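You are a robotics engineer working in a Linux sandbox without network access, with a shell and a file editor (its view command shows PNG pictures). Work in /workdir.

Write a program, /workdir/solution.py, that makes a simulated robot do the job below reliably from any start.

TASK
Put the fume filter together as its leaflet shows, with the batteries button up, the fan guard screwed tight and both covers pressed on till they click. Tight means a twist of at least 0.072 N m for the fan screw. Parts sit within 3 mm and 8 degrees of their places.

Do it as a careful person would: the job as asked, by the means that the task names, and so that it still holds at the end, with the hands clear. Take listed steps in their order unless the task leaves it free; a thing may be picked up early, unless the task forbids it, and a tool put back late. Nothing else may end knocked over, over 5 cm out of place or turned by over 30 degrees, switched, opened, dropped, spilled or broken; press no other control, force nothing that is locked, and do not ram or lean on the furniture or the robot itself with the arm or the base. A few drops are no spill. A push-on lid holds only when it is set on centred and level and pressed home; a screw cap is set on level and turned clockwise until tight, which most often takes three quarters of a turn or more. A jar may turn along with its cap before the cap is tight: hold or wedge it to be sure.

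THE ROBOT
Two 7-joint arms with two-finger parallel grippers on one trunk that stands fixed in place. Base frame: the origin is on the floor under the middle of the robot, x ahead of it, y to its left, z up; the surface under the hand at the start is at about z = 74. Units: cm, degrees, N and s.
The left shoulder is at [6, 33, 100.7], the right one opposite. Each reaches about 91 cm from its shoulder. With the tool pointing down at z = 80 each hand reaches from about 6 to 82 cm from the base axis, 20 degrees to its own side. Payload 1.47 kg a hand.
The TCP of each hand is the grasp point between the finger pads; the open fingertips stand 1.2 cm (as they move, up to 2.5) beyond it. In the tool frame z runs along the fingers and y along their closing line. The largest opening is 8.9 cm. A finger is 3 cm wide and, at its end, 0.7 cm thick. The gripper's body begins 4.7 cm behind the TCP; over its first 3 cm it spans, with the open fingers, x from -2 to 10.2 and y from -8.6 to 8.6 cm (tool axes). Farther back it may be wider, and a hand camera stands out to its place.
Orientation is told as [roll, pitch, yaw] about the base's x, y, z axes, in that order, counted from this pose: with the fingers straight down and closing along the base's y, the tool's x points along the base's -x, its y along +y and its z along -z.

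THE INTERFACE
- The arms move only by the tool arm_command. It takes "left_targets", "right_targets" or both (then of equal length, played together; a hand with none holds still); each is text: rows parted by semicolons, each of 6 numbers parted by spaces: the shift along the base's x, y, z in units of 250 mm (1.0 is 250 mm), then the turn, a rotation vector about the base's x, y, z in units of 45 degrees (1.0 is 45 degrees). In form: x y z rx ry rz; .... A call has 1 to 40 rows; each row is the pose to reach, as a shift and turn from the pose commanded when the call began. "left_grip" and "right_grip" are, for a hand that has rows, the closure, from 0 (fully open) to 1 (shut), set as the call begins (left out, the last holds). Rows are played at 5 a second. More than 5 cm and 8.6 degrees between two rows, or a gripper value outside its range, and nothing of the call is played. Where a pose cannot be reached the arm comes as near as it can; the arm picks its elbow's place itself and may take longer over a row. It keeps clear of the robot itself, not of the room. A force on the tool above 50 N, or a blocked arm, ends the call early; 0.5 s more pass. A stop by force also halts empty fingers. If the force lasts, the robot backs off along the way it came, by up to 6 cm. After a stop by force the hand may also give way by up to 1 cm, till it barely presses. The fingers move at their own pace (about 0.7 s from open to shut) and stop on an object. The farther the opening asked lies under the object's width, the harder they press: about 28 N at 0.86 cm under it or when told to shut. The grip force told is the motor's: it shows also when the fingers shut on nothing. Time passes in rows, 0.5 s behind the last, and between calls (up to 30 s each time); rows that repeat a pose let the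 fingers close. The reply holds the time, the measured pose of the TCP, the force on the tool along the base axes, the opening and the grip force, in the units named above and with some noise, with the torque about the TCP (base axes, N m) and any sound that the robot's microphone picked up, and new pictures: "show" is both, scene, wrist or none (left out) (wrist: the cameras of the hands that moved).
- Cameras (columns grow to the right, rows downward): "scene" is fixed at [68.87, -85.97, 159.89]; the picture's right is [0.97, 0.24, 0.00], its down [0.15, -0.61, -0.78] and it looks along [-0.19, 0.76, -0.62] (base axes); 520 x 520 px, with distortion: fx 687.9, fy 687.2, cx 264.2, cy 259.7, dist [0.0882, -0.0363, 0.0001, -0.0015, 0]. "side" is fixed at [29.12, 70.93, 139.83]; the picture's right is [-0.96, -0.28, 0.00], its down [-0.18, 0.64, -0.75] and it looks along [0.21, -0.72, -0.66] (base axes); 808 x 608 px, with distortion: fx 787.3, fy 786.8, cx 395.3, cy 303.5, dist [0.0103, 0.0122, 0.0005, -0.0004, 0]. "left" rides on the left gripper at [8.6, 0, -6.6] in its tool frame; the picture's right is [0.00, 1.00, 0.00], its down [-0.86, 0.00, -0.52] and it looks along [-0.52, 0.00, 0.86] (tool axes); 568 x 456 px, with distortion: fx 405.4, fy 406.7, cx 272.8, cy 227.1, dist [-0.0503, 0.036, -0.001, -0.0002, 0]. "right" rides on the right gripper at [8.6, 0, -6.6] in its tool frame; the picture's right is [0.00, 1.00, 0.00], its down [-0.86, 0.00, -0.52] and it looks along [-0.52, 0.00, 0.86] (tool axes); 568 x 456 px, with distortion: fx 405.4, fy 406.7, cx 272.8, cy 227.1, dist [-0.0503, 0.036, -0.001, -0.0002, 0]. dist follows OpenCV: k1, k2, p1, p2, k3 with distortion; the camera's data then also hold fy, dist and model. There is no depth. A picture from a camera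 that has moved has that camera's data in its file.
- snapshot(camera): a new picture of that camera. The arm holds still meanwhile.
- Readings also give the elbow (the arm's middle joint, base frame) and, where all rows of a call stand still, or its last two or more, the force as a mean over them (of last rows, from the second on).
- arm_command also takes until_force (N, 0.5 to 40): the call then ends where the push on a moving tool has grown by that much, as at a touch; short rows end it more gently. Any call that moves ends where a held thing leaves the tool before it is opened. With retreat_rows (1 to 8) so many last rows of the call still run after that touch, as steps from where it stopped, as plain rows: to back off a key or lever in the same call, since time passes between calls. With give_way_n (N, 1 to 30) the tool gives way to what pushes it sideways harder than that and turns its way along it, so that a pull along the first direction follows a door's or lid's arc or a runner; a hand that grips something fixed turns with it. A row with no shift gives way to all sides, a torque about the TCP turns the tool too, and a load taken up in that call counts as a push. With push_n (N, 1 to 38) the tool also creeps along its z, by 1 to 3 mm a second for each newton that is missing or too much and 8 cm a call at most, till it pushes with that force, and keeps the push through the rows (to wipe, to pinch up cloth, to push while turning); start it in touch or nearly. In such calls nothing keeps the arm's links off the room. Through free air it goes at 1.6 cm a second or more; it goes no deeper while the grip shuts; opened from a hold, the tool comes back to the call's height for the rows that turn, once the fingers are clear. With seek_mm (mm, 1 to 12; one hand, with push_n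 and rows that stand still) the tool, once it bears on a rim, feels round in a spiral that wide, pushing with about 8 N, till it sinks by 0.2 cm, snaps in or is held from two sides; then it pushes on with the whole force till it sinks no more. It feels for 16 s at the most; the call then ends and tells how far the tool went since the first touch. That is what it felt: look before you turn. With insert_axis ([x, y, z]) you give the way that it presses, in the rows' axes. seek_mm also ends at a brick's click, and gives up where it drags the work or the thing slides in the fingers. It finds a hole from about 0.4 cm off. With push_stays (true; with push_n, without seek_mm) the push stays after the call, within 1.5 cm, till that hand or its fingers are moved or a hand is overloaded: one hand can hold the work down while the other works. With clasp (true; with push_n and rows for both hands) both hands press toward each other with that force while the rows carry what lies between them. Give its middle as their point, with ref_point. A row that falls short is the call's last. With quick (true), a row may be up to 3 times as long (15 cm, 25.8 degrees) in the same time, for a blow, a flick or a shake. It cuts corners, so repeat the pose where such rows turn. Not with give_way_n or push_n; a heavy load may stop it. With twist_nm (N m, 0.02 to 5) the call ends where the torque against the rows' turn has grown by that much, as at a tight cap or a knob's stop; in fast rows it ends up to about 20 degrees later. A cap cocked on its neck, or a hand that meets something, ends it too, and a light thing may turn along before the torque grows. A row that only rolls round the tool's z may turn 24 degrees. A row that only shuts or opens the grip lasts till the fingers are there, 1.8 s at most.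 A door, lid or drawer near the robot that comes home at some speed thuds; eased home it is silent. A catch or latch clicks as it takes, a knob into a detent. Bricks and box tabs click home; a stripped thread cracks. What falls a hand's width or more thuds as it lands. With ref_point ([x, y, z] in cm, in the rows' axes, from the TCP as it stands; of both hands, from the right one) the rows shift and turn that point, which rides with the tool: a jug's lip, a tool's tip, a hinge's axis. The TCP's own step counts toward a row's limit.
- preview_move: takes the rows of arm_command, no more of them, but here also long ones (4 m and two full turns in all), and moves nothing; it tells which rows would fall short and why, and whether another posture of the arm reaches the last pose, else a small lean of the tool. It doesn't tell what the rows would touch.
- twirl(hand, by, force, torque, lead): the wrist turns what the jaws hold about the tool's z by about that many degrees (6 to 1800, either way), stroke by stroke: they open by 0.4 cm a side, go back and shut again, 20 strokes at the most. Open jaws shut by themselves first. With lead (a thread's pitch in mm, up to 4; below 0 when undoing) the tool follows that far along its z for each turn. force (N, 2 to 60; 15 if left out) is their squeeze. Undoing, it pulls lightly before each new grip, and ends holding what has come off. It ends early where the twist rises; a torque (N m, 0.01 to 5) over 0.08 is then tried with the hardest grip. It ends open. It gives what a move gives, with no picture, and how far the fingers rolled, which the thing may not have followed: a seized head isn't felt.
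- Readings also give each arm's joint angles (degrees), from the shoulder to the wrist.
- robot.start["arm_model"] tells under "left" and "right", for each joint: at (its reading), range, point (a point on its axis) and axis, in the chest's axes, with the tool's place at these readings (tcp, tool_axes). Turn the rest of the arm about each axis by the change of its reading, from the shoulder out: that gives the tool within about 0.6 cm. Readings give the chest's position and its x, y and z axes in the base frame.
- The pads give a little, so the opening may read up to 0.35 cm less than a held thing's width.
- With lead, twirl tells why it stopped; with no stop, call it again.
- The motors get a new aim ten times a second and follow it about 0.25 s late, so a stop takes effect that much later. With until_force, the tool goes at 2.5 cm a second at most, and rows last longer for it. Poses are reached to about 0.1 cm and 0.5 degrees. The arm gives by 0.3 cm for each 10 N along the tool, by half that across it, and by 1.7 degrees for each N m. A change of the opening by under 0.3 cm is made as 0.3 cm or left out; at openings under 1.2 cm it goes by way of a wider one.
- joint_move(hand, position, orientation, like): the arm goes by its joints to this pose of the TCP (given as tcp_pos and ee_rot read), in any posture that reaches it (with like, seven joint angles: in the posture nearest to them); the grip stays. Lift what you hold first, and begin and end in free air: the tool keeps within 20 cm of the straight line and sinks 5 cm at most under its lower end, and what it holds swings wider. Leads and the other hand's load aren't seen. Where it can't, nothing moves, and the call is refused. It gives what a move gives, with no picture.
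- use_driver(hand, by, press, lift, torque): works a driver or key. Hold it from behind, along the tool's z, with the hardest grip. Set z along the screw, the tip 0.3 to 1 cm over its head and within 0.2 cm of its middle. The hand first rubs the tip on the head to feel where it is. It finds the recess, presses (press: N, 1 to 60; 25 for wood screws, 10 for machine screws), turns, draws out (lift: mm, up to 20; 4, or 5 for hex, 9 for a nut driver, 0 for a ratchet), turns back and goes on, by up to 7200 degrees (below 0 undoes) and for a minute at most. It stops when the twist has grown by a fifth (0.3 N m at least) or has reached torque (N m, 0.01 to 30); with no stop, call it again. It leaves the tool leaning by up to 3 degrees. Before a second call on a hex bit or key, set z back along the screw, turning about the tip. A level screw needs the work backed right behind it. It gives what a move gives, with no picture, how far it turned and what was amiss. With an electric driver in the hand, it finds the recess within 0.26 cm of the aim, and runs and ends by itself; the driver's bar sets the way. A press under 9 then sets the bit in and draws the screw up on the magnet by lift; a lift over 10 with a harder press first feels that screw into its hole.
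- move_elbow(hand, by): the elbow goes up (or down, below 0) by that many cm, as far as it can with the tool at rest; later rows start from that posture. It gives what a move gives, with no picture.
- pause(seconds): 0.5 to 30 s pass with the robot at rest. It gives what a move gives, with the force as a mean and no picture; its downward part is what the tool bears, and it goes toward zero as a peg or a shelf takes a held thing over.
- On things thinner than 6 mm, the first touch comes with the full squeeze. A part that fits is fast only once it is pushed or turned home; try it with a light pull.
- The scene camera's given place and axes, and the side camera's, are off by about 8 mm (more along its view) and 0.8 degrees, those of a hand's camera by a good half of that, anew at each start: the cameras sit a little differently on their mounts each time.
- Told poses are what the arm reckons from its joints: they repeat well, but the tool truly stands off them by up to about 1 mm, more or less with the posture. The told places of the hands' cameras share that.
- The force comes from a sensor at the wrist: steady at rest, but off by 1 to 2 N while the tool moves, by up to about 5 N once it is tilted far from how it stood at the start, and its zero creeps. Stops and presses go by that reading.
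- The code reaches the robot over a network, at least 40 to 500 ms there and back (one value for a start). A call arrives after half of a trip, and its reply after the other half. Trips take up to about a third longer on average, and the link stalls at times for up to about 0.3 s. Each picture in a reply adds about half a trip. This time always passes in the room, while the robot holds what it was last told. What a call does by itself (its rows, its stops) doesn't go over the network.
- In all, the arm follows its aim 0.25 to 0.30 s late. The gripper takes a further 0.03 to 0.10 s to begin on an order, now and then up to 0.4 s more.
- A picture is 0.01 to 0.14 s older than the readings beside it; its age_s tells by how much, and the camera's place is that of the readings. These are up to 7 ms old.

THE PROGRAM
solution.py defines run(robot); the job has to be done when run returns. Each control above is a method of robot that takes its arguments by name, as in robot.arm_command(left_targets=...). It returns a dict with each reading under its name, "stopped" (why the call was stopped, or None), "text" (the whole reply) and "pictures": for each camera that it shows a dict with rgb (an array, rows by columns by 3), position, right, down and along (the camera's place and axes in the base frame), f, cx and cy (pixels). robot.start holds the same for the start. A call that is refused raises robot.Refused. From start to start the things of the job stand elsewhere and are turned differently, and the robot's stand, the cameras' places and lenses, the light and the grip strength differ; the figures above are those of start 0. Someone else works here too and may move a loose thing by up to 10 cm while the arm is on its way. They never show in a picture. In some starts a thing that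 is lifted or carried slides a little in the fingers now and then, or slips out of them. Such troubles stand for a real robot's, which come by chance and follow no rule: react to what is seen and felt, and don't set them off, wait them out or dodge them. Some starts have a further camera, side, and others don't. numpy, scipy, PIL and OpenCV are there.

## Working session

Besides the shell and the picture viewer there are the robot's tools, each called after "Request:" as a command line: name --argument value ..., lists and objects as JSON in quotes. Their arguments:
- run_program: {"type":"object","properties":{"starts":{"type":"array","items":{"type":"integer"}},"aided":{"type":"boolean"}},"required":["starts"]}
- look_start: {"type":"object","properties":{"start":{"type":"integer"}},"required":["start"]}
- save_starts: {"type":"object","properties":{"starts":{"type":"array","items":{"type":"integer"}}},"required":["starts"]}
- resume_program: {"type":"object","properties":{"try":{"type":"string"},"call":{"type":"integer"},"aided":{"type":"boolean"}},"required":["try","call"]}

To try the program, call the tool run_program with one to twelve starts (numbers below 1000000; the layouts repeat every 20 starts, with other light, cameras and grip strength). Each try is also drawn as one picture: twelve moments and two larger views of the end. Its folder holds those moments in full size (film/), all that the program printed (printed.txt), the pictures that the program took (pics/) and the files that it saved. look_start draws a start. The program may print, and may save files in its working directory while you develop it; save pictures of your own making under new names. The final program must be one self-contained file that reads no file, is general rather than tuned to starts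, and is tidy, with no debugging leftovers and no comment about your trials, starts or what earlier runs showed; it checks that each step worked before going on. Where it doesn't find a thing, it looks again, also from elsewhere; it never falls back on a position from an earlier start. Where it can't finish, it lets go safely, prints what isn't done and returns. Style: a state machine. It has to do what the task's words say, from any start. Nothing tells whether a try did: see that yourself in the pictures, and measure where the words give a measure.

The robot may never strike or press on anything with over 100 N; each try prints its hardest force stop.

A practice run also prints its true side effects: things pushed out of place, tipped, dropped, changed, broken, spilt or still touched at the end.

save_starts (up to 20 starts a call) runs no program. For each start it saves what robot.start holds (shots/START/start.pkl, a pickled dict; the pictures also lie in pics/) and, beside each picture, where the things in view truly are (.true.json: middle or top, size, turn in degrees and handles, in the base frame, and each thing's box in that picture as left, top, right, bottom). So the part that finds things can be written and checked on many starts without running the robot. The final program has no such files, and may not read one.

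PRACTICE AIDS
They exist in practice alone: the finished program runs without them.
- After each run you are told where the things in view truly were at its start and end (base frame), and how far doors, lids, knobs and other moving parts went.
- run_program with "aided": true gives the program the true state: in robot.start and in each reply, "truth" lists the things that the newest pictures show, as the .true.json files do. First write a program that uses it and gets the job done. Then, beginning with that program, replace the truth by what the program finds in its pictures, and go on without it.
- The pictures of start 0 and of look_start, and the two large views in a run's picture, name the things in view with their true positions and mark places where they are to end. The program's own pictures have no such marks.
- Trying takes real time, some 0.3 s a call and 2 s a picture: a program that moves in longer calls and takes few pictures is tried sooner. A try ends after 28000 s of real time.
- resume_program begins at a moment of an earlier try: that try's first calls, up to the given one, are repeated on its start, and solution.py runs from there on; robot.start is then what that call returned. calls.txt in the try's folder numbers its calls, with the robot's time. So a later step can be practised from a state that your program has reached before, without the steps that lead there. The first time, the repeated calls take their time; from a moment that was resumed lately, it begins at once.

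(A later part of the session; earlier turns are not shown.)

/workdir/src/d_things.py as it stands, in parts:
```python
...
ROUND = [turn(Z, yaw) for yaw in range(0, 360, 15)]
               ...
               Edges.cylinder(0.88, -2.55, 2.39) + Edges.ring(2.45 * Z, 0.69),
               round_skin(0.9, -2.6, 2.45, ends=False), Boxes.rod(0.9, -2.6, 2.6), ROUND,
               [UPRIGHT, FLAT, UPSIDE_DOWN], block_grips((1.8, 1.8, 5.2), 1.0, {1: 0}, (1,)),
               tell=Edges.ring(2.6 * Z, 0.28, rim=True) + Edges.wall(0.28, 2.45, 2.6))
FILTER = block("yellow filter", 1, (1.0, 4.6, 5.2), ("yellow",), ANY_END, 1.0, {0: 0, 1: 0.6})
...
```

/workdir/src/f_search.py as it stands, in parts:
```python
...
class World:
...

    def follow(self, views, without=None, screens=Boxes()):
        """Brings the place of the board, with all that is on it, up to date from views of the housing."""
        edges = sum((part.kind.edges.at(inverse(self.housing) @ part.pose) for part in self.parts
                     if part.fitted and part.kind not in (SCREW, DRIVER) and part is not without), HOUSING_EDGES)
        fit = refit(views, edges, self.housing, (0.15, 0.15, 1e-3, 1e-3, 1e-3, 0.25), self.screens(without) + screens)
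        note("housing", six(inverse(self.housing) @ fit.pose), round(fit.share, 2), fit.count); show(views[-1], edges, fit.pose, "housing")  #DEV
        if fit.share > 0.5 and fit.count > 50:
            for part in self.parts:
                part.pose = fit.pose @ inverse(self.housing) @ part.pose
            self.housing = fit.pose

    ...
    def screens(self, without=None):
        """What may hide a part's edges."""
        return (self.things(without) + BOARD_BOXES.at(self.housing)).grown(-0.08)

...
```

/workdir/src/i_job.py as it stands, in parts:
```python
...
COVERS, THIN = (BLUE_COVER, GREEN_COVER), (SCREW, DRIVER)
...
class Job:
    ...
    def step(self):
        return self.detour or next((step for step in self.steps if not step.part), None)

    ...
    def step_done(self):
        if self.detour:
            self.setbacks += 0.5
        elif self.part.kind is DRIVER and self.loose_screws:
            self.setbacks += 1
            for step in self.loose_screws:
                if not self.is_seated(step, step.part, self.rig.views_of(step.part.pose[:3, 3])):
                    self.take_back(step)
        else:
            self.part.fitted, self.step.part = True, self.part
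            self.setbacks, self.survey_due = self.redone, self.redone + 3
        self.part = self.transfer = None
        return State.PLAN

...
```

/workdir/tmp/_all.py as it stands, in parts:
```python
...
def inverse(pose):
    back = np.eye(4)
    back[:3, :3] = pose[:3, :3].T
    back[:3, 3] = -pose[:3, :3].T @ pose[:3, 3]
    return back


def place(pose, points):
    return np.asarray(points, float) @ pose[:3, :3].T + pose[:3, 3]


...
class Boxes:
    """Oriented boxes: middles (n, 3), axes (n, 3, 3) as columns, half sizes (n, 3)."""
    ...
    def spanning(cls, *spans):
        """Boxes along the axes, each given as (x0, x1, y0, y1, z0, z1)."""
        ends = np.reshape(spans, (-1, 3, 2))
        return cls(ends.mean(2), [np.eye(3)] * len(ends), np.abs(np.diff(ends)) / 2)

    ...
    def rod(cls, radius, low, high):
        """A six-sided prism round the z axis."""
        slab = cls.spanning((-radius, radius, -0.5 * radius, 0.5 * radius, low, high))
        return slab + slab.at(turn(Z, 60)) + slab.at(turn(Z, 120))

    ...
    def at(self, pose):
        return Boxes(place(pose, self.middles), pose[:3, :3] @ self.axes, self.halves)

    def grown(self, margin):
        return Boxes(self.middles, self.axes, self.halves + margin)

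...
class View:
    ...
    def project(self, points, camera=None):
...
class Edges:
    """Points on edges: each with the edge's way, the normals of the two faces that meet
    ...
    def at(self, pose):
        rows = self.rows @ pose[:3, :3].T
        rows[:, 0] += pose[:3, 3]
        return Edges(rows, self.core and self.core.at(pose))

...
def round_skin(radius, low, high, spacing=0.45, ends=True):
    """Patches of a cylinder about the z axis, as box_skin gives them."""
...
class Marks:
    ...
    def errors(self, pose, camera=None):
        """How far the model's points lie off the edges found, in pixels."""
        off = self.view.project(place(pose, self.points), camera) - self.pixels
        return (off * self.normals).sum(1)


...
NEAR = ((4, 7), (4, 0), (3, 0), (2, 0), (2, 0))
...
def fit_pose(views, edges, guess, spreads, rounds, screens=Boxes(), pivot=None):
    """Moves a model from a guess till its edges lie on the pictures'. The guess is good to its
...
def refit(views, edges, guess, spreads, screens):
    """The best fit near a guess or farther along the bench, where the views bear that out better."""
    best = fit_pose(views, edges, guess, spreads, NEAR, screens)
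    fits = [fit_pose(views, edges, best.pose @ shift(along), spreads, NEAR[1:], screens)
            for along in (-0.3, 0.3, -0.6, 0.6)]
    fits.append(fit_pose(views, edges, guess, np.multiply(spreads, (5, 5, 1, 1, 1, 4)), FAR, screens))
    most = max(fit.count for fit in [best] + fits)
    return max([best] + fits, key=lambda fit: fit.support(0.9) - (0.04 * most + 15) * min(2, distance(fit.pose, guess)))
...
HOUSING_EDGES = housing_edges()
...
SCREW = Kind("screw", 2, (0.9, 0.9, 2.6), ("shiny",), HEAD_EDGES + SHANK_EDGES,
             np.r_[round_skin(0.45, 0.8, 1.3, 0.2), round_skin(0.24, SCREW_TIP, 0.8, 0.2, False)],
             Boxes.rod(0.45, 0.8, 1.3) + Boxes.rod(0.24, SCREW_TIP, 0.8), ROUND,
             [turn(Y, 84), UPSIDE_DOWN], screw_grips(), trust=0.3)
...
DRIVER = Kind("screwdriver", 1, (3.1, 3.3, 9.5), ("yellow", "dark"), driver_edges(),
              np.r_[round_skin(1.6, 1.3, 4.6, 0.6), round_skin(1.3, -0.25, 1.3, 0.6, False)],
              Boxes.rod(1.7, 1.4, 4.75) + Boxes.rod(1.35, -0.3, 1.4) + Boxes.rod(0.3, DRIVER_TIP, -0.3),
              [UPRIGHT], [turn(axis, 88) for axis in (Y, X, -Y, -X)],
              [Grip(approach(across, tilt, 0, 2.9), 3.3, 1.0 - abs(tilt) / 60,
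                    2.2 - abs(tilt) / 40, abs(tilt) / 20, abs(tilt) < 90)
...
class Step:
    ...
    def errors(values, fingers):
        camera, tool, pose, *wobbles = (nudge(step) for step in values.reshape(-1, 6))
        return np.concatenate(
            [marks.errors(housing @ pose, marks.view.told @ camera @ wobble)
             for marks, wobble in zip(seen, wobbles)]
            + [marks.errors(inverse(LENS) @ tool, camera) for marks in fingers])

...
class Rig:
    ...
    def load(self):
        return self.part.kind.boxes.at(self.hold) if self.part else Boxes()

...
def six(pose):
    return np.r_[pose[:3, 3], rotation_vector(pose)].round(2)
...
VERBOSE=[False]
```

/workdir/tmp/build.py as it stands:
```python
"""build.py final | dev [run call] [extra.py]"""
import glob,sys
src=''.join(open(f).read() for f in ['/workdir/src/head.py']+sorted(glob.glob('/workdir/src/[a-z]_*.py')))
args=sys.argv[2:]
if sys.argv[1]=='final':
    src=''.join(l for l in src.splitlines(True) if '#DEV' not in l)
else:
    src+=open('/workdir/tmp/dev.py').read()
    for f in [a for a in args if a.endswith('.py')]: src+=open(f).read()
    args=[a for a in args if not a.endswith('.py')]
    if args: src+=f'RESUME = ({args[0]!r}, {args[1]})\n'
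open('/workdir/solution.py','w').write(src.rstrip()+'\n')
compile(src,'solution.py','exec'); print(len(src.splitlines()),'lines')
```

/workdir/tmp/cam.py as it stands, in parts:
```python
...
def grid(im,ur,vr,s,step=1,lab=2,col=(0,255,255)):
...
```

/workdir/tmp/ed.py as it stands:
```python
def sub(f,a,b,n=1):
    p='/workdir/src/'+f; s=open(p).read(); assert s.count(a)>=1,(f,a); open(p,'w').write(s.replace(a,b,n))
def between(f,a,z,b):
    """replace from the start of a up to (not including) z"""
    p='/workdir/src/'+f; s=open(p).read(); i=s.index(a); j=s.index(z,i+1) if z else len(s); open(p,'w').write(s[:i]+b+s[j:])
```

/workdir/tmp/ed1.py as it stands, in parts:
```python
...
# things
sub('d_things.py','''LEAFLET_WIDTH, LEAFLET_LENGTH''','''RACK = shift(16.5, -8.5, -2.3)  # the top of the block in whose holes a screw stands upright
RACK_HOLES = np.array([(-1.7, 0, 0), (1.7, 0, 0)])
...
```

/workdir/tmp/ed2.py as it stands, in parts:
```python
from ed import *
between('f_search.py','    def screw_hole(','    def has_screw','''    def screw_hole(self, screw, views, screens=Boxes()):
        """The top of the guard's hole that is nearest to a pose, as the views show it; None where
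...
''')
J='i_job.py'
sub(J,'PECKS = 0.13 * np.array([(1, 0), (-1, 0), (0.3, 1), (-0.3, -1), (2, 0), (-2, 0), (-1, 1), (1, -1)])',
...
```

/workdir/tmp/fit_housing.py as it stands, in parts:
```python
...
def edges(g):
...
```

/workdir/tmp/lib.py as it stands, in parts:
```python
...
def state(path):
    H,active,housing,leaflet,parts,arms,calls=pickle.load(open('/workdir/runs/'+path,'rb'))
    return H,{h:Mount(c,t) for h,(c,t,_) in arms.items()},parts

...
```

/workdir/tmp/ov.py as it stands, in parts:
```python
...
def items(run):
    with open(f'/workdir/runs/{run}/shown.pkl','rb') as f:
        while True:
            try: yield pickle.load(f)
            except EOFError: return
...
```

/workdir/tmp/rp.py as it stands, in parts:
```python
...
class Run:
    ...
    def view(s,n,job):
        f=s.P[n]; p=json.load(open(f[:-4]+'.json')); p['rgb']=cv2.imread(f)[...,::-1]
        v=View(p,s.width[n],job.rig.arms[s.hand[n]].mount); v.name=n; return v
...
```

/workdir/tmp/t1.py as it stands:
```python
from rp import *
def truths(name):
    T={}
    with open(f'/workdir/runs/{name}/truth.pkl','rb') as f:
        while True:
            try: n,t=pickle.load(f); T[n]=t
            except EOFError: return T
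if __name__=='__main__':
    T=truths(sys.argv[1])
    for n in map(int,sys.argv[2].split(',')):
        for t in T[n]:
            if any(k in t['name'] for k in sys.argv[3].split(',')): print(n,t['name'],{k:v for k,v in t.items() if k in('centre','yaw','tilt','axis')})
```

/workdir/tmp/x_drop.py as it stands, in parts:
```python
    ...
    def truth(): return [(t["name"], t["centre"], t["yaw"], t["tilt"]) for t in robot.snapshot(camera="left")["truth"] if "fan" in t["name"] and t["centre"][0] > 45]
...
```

View /workdir/tmp/m.png

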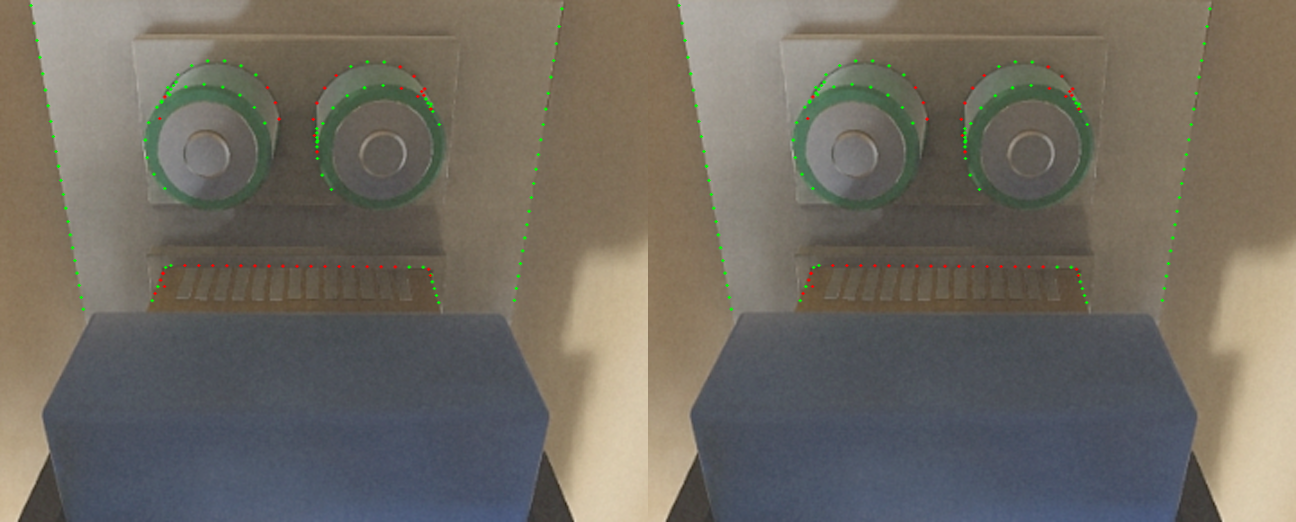

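```bash
cd /workdir/tmp; sed -n 75,160p ../src/a_geometry.py
```

```text
    return math.degrees(math.acos(np.clip(((pose_a[:3, :3] * pose_b[:3, :3]).sum() - 1) / 2, -1, 1)))


def compass(count):
    """Level unit vectors, evenly spread."""
    angles = np.linspace(0, 2 * np.pi, count, endpoint=False)
    return np.c_[np.cos(angles), np.sin(angles), np.zeros(count)]


DOWN = turn(Y, 180)  # the tool at roll, pitch and yaw zero
CUBE = np.array(list(itertools.product((-1.0, 1.0), repeat=3)))


class Boxes:
    """Oriented boxes: middles (n, 3), axes (n, 3, 3) as columns, half sizes (n, 3)."""

    def __init__(self, middles=(), axes=(), halves=()):
        self.middles = np.reshape(middles, (-1, 3)).astype(float)
        self.axes = np.reshape(axes, (-1, 3, 3)).astype(float)
        self.halves = np.reshape(halves, (-1, 3)).astype(float)

    @classmethod
    def spanning(cls, *spans):
        """Boxes along the axes, each given as (x0, x1, y0, y1, z0, z1)."""
        ends = np.reshape(spans, (-1, 3, 2))
        return cls(ends.mean(2), [np.eye(3)] * len(ends), np.abs(np.diff(ends)) / 2)

    @classmethod
    def bar(cls, start, end, half_width, half_depth, side=X):
        """A box from one point to another, half_depth thick toward side."""
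        axes = frame(np.subtract(end, start), side)[:3, :3]
        length = np.linalg.norm(np.subtract(end, start))
        return cls(np.add(start, end) / 2, axes, (half_width, half_depth, length / 2))

    @classmethod
    def rod(cls, radius, low, high):
        """A six-sided prism round the z axis."""
        slab = cls.spanning((-radius, radius, -0.5 * radius, 0.5 * radius, low, high))
        return slab + slab.at(turn(Z, 60)) + slab.at(turn(Z, 120))

    def __add__(self, other):
        return Boxes(np.r_[self.middles, other.middles], np.r_[self.axes, other.axes],
                     np.r_[self.halves, other.halves])

    def at(self, pose):
        return Boxes(place(pose, self.middles), pose[:3, :3] @ self.axes, self.halves)

    def grown(self, margin):
        return Boxes(self.middles, self.axes, self.halves + margin)

    def corners(self):
        return self.middles[:, None] + (CUBE * self.halves[:, None]) @ self.axes.swapaxes(1, 2)

    def gap(self, other, far=3.0):
        """The least distance to the other boxes, up to far; below zero where they overlap."""
        apart = other.middles[None] - self.middles[:, None]
        spans = [np.abs(b.axes) @ b.halves[..., None] for b in (self, other)]
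        near = (np.abs(apart) < spans[0][:, None, :, 0] + spans[1][None, :, :, 0] + far).all(2)
        mine, theirs = np.nonzero(near)
        if not len(mine):
            return far
        a, b = self.axes[mine].swapaxes(1, 2), other.axes[theirs].swapaxes(1, 2)
        crossed = unit(np.cross(a[:, :, None], b[:, None]).reshape(-1, 9, 3) + 1e-9)
        tests = np.concatenate([a, b, crossed], 1)
        gaps = (np.abs(tests @ apart[mine, theirs][..., None])
                - np.abs(tests @ self.axes[mine]) @ self.halves[mine][..., None]
                - np.abs(tests @ other.axes[theirs]) @ other.halves[theirs][..., None])
        return min(far, float(gaps.max(1).min()))

    def crossings(self, starts, ways):
        """For each box and line, at which multiples of its way the line enters and leaves the box."""
        origin, ray = (starts - self.middles[:, None]) @ self.axes, ways @ self.axes
        ray = np.where(np.abs(ray) < 1e-9, 1e-9, ray)
        one, two = (-self.halves[:, None] - origin) / ray, (self.halves[:, None] - origin) / ray
        return np.minimum(one, two).max(2), np.maximum(one, two).min(2)

    def hide(self, eye, points):
        """Which points lie behind or in one of the boxes, as seen from eye."""
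        enter, leave = self.crossings(eye, points - eye)
        return ((enter < leave) & (enter < 1) & (leave > 0)).any(0)

    def tops(self, points):
        """How high the boxes reach on the plumb line through each point."""
        enter, leave = self.crossings(points, Z[None])
        return points[:, 2] + np.where(enter < leave, leave, -np.inf).max(0)
```

```bash
cd /workdir/tmp; python3 - <<'E'
from ed import *
sub('d_things.py','''round_skin(0.9, -2.6, 2.45, ends=False), Boxes.rod(0.9, -2.6, 2.6), ROUND,
''','''round_skin(0.9, -2.6, 2.45, ends=False),
               Boxes.rod(0.88, -2.6, 2.42) + Boxes.spanning((-0.28, 0.28, -0.28, 0.28, 2.3, 2.6)), ROUND,
''')
sub('f_search.py','''        fit = refit(views, edges, self.housing, (0.15, 0.15, 1e-3, 1e-3, 1e-3, 0.25), self.screens(without) + screens)
''','''        edges = Edges(edges.rows, self.screens(without).at(inverse(self.housing)))
        fit = refit(views, edges, self.housing, (0.15, 0.15, 1e-3, 1e-3, 1e-3, 0.25), screens)
''')
sub('i_job.py','''        else:
            self.part.fitted, self.step.part = True, self.part
''','''        else:
            self.part.pose = self.world.housing @ self.step.seat
            self.part.fitted, self.step.part = True, self.part
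''')
E
cat > g_i.py <<'E'
from t1 import *
import os
for name in sys.argv[1:]:
    r=Run(name); T=truths(name) if os.path.exists(f'../runs/{name}/truth.pkl') else {}; out=[]
    for n,label,pts,c,width,pose in [x for x in ov.items(name) if x[1]=='housing']:
        if n not in r.P: continue
        job=r.job(n-1); w=job.world
        if job.state.name not in ('FIT',) or job.rig.part is None: continue
        for s in job.steps:
            if s.part and s.kind in COVERS: s.part.pose=w.housing@s.seat
        v=r.view(n,job); load=job.rig.load.at(v.tool).grown(0.1); old=w.housing
        hs=[t for t in T.get(n,()) if 'housing' in t['name']]
        _all.VERBOSE[0]=False
        fits=[]; keep=_all.refit
        _all.refit=lambda *a:(fits.append(keep(*a)),fits[-1])[1]
        w.follow([v],job.part,load); _all.refit=keep; f=fits[0]
        out.append('%s:%.2f,%.2f/%.2f/%d'%(job.part.kind.name[:2],*six(inverse(old)@f.pose)[:2],f.share,f.count))
    print(name[4:],' '.join(out))
E
OMP_NUM_THREADS=1 timeout 500 python3 g_i.py 044_start32 045_start39 045_start41 045_start45 045_start54 035_start37 035_start38
for x in 39:blue 41:guard 54:screw; do s=${x%:*}; n=$(grep -n TROUBLE ../runs/045_start$s/log.txt | head -1 | cut -d: -f1); echo "-- $s"; sed -n "$((n-9)),$((n+40))p" ../runs/045_start$s/log.txt | grep -v "^  #" | cut -c1-140 | head -9; done
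```

```text
-- 39
plan blue cover left FIT  tilt 0 w 5.7 7.5 cost 1.25 [-0.61 -9.39 -2.43  0.04  0.08 90.77] [ -2.1   0.    1.2   0.    0.  180. ]
== TAKE @595 blue cover setbacks=0 cpu=149 wall=2165
sight [ 0.04  0.03  0.01 -0.   -0.   -0.1 ] 0.9
TROUBLE the fingers met something
== RECOVER @601 blue cover setbacks=1 cpu=149 wall=2184
== LOCATE @603 blue cover setbacks=1 cpu=149 wall=2187
inspect blue cover (array([  3.96, -13.41,  -2.41,   0.04,   0.08,  90.91]), np.float64(0.77))
inspect blue cover (array([  3.95, -13.42,  -2.41,   0.05,   0.08,  90.99]), np.float64(0.89))
== PLAN @623 blue cover setbacks=1 cpu=153 wall=2228
-- 41
housing [ 0.02 -0.01 -0.    0.   -0.   -0.03] 0.56 238
seated? [-0.05 -0.04 -0.01 -0.28  0.88 -0.02] 0.61
== PLAN @244 fan guard setbacks=0 cpu=51 wall=571
plan fan guard right SET_DOWN  tilt 20 w 7.4 8.9 cost 2.38 [ 29.12  11.72  -3.32 -10.18   7.45  72.62] [ -3.   -15.    -3.18   0.     0.    
== TAKE @244 fan guard setbacks=0 cpu=53 wall=574
sight [ 0.18  0.03  0.02  0.71 -0.29  0.34] 0.07
TROUBLE the part is not where it was
== RECOVER @247 fan guard setbacks=1 cpu=53 wall=580
== LOCATE @248 fan guard setbacks=1 cpu=53 wall=581
-- 54
== PLAN @534 screw setbacks=0 cpu=250 wall=1599
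plan screw right SET_DOWN  tilt 84 w 0.9 2.7 cost 1.65 [ 11.53  -0.77  -3.24  10.49  83.5  -11.71] [ -0.   -12.    -3.24  -0.    84.     0. 
== TAKE @534 screw setbacks=0 cpu=254 wall=1603
sight [-0.05 -0.   -0.   -0.   -0.   -9.  ] 0.31
TROUBLE the part is not where it was
== RECOVER @539 screw setbacks=1 cpu=254 wall=1616
== LOCATE @540 screw setbacks=1 cpu=254 wall=1617
housing [-0.01  0.02 -0.    0.   -0.   -0.17] 0.66 3049
guard [-0.05  0.05 -0.01  0.08 -0.02 -0.46] 0.96 336Traceback (most recent call last):
  File "/workdir/tmp/g_i.py", line 13, in <module>
    _all.VERBOSE[0]=False
    ^^^^
NameError: name '_all' is not defined. Did you mean: 'all'?
```

```bash
cd /workdir/tmp; sed -i 's/^import os/import os, _all/' g_i.py; OMP_NUM_THREADS=1 timeout 500 python3 g_i.py 044_start32 045_start39 045_start41 045_start45 045_start54 035_start37 035_start38; ./lg 045_start54 534 560 n | cut -c1-120 | grep -E "inspect|plan|sight"; ./lg 045_start41 247 290 n | cut -c1-120 | grep -E "inspect|plan|sight"; python3 ov.py 70 3 045_start54:539:sight 045_start41:247:sight
```

```text
start32 sc:-0.04,-0.05/0.76/704 sc:-0.10,-0.00/0.73/376 bl:0.02,-0.02/0.72/252 gr:-0.06,0.07/0.78/188 gr:-0.23,-0.02/0.65/204
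start39 ba:-0.01,-0.00/1.00/276 ba:-0.02,0.01/0.89/338 ye:0.02,0.01/0.76/302 ca:-0.00,-0.00/0.70/362 ca:-0.00,0.04/0.62/326 fa:-0.01,0.02/0.58/161 fa:-0.01,-0.03/0.67/222 sc:-0.07,0.06/0.60/470 sc:0.23,-0.42/0.54/535 bl:-0.01,0.02/0.56/246 gr:-0.08,0.07/0.70/197
start41 ba:0.02,0.01/0.97/243 ba:-0.03,0.01/0.87/334 ye:0.02,-0.01/1.00/211 ca:0.01,-0.01/1.00/159 ca:0.03,-0.01/1.00/113 fa:-0.03,-0.01/0.65/153 fa:-0.01,-0.00/0.68/162 sc:-0.01,-0.03/0.69/636 sc:-0.05,-0.01/0.70/377 bl:-0.04,0.03/0.59/233 gr:-0.04,0.09/0.89/171
start45 ba:-0.00,-0.03/1.00/259 ba:-0.01,0.00/0.91/340 ye:0.01,0.02/1.00/198 ca:-0.02,0.01/1.00/147 ca:0.04,0.00/0.88/136 fa:-0.02,-0.00/0.73/187 fa:-0.02,0.05/0.71/129 sc:-0.08,-0.01/0.77/671 sc:-0.09,-0.02/0.58/347 bl:-0.05,-0.01/0.60/237 gr:0.38,-0.01/0.88/169 gr:0.34,-0.17/0.88/169
start54 ba:-0.03,-0.01/1.00/270 ba:0.02,-0.03/0.94/342 ye:-0.00,0.02/0.77/294 ca:-0.04,-0.07/0.70/354 ca:0.05,-0.01/0.89/146 fa:-0.01,0.03/0.56/211 fa:0.01,-0.05/0.72/292 sc:-0.07,-0.25/0.76/685 sc:0.02,-0.00/0.62/639 bl:0.02,0.15/0.69/273 gr:-0.07,0.11/0.69/207
start37 ba:-0.03,-0.04/0.99/239 ba:0.00,0.01/0.97/250 ye:0.03,0.07/1.00/198 ca:-0.04,-0.02/0.74/336 ca:-0.01,0.02/0.76/327 fa:0.07,-0.02/0.57/183 fa:-0.01,0.02/0.68/161 sc:-0.08,-0.06/0.61/487 sc:-0.02,0.09/0.80/455 bl:-0.02,0.04/0.80/197 gr:-0.02,0.10/0.94/142
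start38 ba:-0.00,0.03/1.00/268 ba:-0.01,0.00/0.98/238 ye:-0.01,-0.05/1.00/203 ca:-0.01,-0.01/0.72/343 ca:-0.03,0.01/0.62/343 fa:-0.03,-0.04/0.65/208 fa:-0.01,-0.05/0.58/246 sc:0.07,-0.03/0.70/448 sc:0.04,0.11/0.69/528 bl:0.10,-0.07/0.66/214 gr:-0.14,0.05/0.93/151 gr:-0.07,0.02/0.95/149 gr:-0.06,-0.00/0.96/147
inspect screw (([ 11.53 -0.77 -3.24 10.49 83.5 -11.71]) (0.85))
plan screw right SET_DOWN tilt 84 w 0.9 2.7 cost 1.65 [ 11.53 -0.77 -3.24 10.49 83.5 -11.71] [ -0. -12. -3.24 -0. 84. 0.
sight [-0.05 -0. -0. -0. -0. -9. ] 0.31
inspect screw (([ 11.51 -0.74 -3.24 11.1 83.44 -12.39]) (0.43))
plan screw left SET_DOWN tilt 84 w 0.9 2.7 cost 1.81 [ 11.51 -0.74 -3.24 11.1 83.44 -12.39] [ -0. -12. -3.24 -120.44 0. 
sight [ 0.18 0.03 0.02 0.71 -0.29 0.34] 0.07
inspect fan guard (([ 30.14 17.25 -4.07 0.02 -0.06 -118.79]) (0.95))
inspect fan guard (([ 30.13 17.26 -4.04 0.03 -0.05 -118.79]) (0.99))
plan fan guard right SET_DOWN tilt 20 w 5.6 7.4 cost 2.63 [30.13 17.26 -4.04 -0.04 -0.03 61.21] [ -3. -15. -3.19 -0. -0.
sight [ 0.02 -0.05 -0.01 0. -0. -0.09] 1.0
sight [ 0.02 0.01 0.01 -0. 0. -0. ] 0.81
```

View /workdir/tmp/m.png

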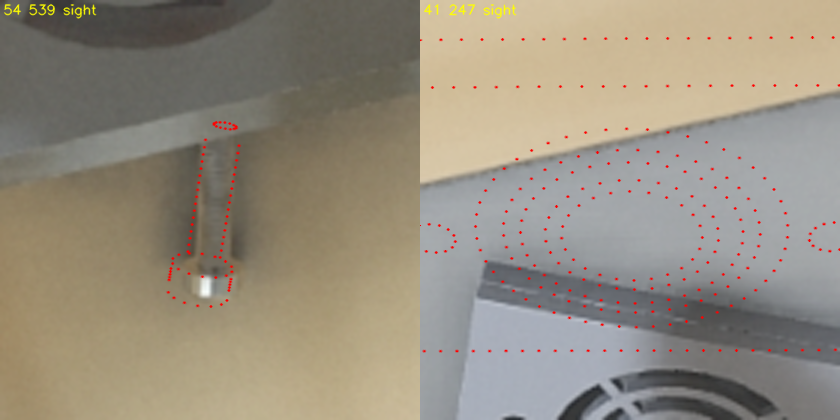

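```bash
cd /workdir/tmp; ./lg 045_start39 440 545 n | grep -E "^(housing|== |guard|holder)" | cut -c1-80; python3 t1.py 045_start39 $(./lg 045_start39 440 545 | grep look | sed -E 's/ *#([0-9]+).*/\1/' | paste -sd,) housing | cut -c1-70 | uniq -f1
```

```text
housing [ 0.05 -0. 0. -0. -0. -0.07] 0.67 3533
holder [-0.07 -0.25 -0. 0. 0. -0.23] 0.98 145
holder [-0.07 -0.26 -0. 0. 0. -0.14] 0.98 94
== PLAN @470 screw setbacks=0 cpu=137 wall=1492
== TAKE @470 screw setbacks=0 cpu=138 wall=1492
holder [-0.05 -0.23 -0. 0. 0. -0.26] 0.87 94
== FIT @484 screw setbacks=0 cpu=138 wall=1527
== CHECK @502 screw setbacks=0 cpu=138 wall=1579
housing [-0.2 0.42 -0. 0. 0. 0.11] 0.63 348
holder [ 0.12 -0.65 -0. 0. 0. -0.27] 0.86 91
holder [ 0.12 -0.66 -0. 0. 0. -0.23] 0.86 91
== PLAN @503 screw setbacks=0.5 cpu=139 wall=1581
== TAKE @503 screw setbacks=0.5 cpu=140 wall=1582
holder [ 0.09 -0.71 -0. -0. 0. -0.43] 0.89 84
holder [ 0.07 -0.69 -0. -0. 0. -0.61] 0.45 54
== FIT @514 screw setbacks=0.5 cpu=140 wall=1601
housing [ 0.23 -0.41 -0. 0. 0. 0.07] 0.47 525
guard [ 0.21 -0.41 0.02 0.08 0.08 -0.67] 0.88 228
== CHECK @532 screw setbacks=0.5 cpu=141 wall=1807
housing [ 0.22 -0.47 -0. -0. -0. -0.2 ] 0.63 654
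guard [-0.02 0.03 -0.01 0.08 -0.07 -0.23] 0.96 230
== PLAN @533 screwdriver setbacks=0 cpu=141 wall=1809
== TAKE @533 screwdriver setbacks=0 cpu=141 wall=1809
== DRIVE @542 screwdriver setbacks=0 cpu=142 wall=1836
443 fume filter housing {'centre': [61.6, 2.5, 76.9], 'yaw': -90.0, 't
529 fume filter housing {'centre': [61.5, 2.5, 76.9], 'yaw': -90.0, 't
531 fume filter housing {'centre': [61.6, 2.4, 76.9], 'yaw': -90.0, 't
```

```bash
cd /workdir/tmp; cat > g_k.py <<'E'
from t1 import *
TT=[]
for spec in sys.argv[1:]:
    name,n=spec.split(':'); n=int(n)
    r=Run(name); job=r.job(n-1); w=job.world
    v=r.view(n,job)
    edges=sum((p.kind.edges.at(inverse(w.housing)@p.pose) for p in w.parts if p.fitted and p.kind not in (SCREW,DRIVER)),HOUSING_EDGES)
    edges=Edges(edges.rows,w.screens().at(inverse(w.housing))); sp=(0.15,0.15,1e-3,1e-3,1e-3,0.25)
    for f in (fit_pose([v],edges,w.housing,sp,NEAR),refit([v],edges,w.housing,sp,Boxes())):
        m=f.marks[0]; print(six(inverse(w.housing)@f.pose),f.share,f.count)
        im=cv2.resize(bgr(v),None,fx=1.14,fy=1.14,interpolation=cv2.INTER_CUBIC); im=(255*(im/255.)**.75).astype(np.uint8)
        for q,e,wt in zip((v.project(place(f.pose,m.points))+.5)*1.14-.5,m.errors(f.pose),m.weights): cv2.circle(im,tuple((q*16).astype(int)),12,(0,255,0) if abs(e)<0.9 and wt>0.3 else (0,0,255),-1,16,4)
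        TT.append(im)
ov.grid(TT)
E
OMP_NUM_THREADS=1 timeout 200 python3 g_k.py 045_start39:503; grep -h "^holder" ../runs/045_start{41,45,54}/log.txt | cut -c1-60 | sed -E 's/ +/ /g' | paste -sd' ' | cut -c1-1500
```

```text
[-0.17  0.37  0.    0.    0.    0.17] 0.55405694 419
[-0.19  0.39 -0.    0.    0.    0.17] 0.56940466 422
holder [ 0.01 -0.04 0. 0. 0. -0. ] 1.0 236 holder [ 0.01 -0.04 -0. 0. 0. 0.11] 0.95 298 holder [ 0.01 -0.04 0. 0. 0. -0. ] 1.0 236 holder [ 0.01 -0.04 -0. 0. 0. 0.11] 0.95 298 holder [-0.07 0.03 -0. 0. 0. -0.02] 0.95 94 holder [-0.06 0.06 -0. 0. 0. -0.06] 0.91 90 holder [-0.06 0.06 -0. 0. -0. -0.06] 0.91 90 holder [-0.1 0.08 0. 0. -0. 0.04] 0.92 89 holder [-0.09 0.05 -0. -0. -0. 0.1 ] 0.88 82 holder [-0.03 0.03 -0. -0. 0. 0.33] 0.97 83 holder [-0.09 0.05 -0. 0. 0. 0.32] 0.94 91 holder [-0.09 0.07 -0. 0. 0. 0.32] 0.94 91 holder [-0.08 0.05 -0. 0. -0. 0.16] 0.89 91 holder [-0.08 0.04 -0. -0. -0. 0.23] 0.86 81 holder [-0.07 0.12 0. 0. 0. 0.03] 0.83 46 holder [ 0.04 -0.01 -0.01 0. 0. 0.06] 0.96 236 holder [ 0.03 0.02 -0.01 0. -0. 0.1 ] 0.92 300 holder [ 0.04 -0.01 -0.01 0. 0. 0.06] 0.96 236 holder [ 0.03 0.02 -0.01 0. -0. 0.1 ] 0.92 300 holder [ 0. 0.04 0. -0. 0. -0.04] 0.98 94 holder [-0.05 0.06 -0. 0. 0. 0.25] 0.92 78 holder [-0.05 0.07 -0. 0. 0. 0.25] 0.91 78 holder [-0.04 0.04 -0. 0. -0. -0. ] 0.86 90 holder [-0.07 0.03 -0. -0. -0. 0.13] 0.8 80 holder [-0.03 -0.12 -0. 0. 0. -0.23] 0.98 94 holder [-0.07 -0.06 -0. 0. 0. -0.35] 0.92 90 holder [-0.07 -0.08 -0. 0. -0. -0.34] 0.92 90 holder [-0.11 -0.14 -0. 0. -0. -0.26] 0.87 90 holder [-0.12 -0.13 -0. -0. 0. -0.1 ] 0.8 79 holder [ 0.03 0.14 -0. 0. 0. 0.04] 0.84 43 holder [ 0.08 0.08 0. -0. -0. -0.03] 0.8 344 holder [ 0.08 0.05 -0. 0. -0. 0.05] 0.79 240 holder [ 0.08 0.05 -0. 0. -0. 0.05] 0.79 240 holder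 [ 0.08 0.08 0. -0. -0. -0.0
```

View /workdir/tmp/m.png

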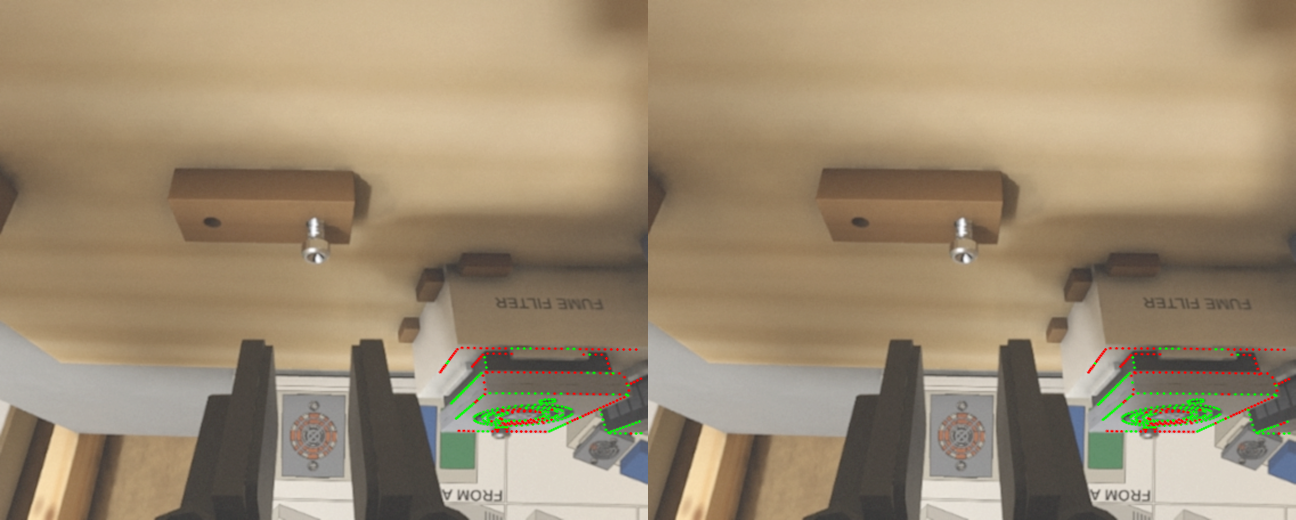

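```bash
cd /workdir/tmp; python3 - <<'E'
from ed import *
sub('f_search.py','''views of the housing."""
        edges = sum(''','''views of the housing."""
        views = [view for view in views if self.overlooks(view)]
        if not views:
            return
        edges = sum(''')
sub('f_search.py','''    def follow(self, views,''','''    def overlooks(self, view):
        """Whether a view was taken from high enough to tell where on the bench the housing stands."""
        x, y, z = place(inverse(self.housing), view.eye)
        return z > 0.8 * math.hypot(max(0, abs(x) - 9.2), max(0, abs(y) - 4))

    def follow(self, views,''')
E
OMP_NUM_THREADS=1 timeout 500 python3 g_i.py 045_start39 | head; cd ..; python3 tmp/build.py dev
```

```text
start39 ba:-0.01,-0.00/1.00/276 ba:-0.02,0.01/0.89/338 ye:0.02,0.01/0.76/302 ca:-0.00,-0.00/0.70/362 ca:-0.00,0.04/0.62/326 fa:-0.01,0.02/0.58/161 fa:-0.01,-0.03/0.67/222 sc:-0.07,0.06/0.60/470 sc:0.23,-0.42/0.54/535 bl:-0.01,0.02/0.56/246 gr:-0.08,0.07/0.70/197
2704 lines
```

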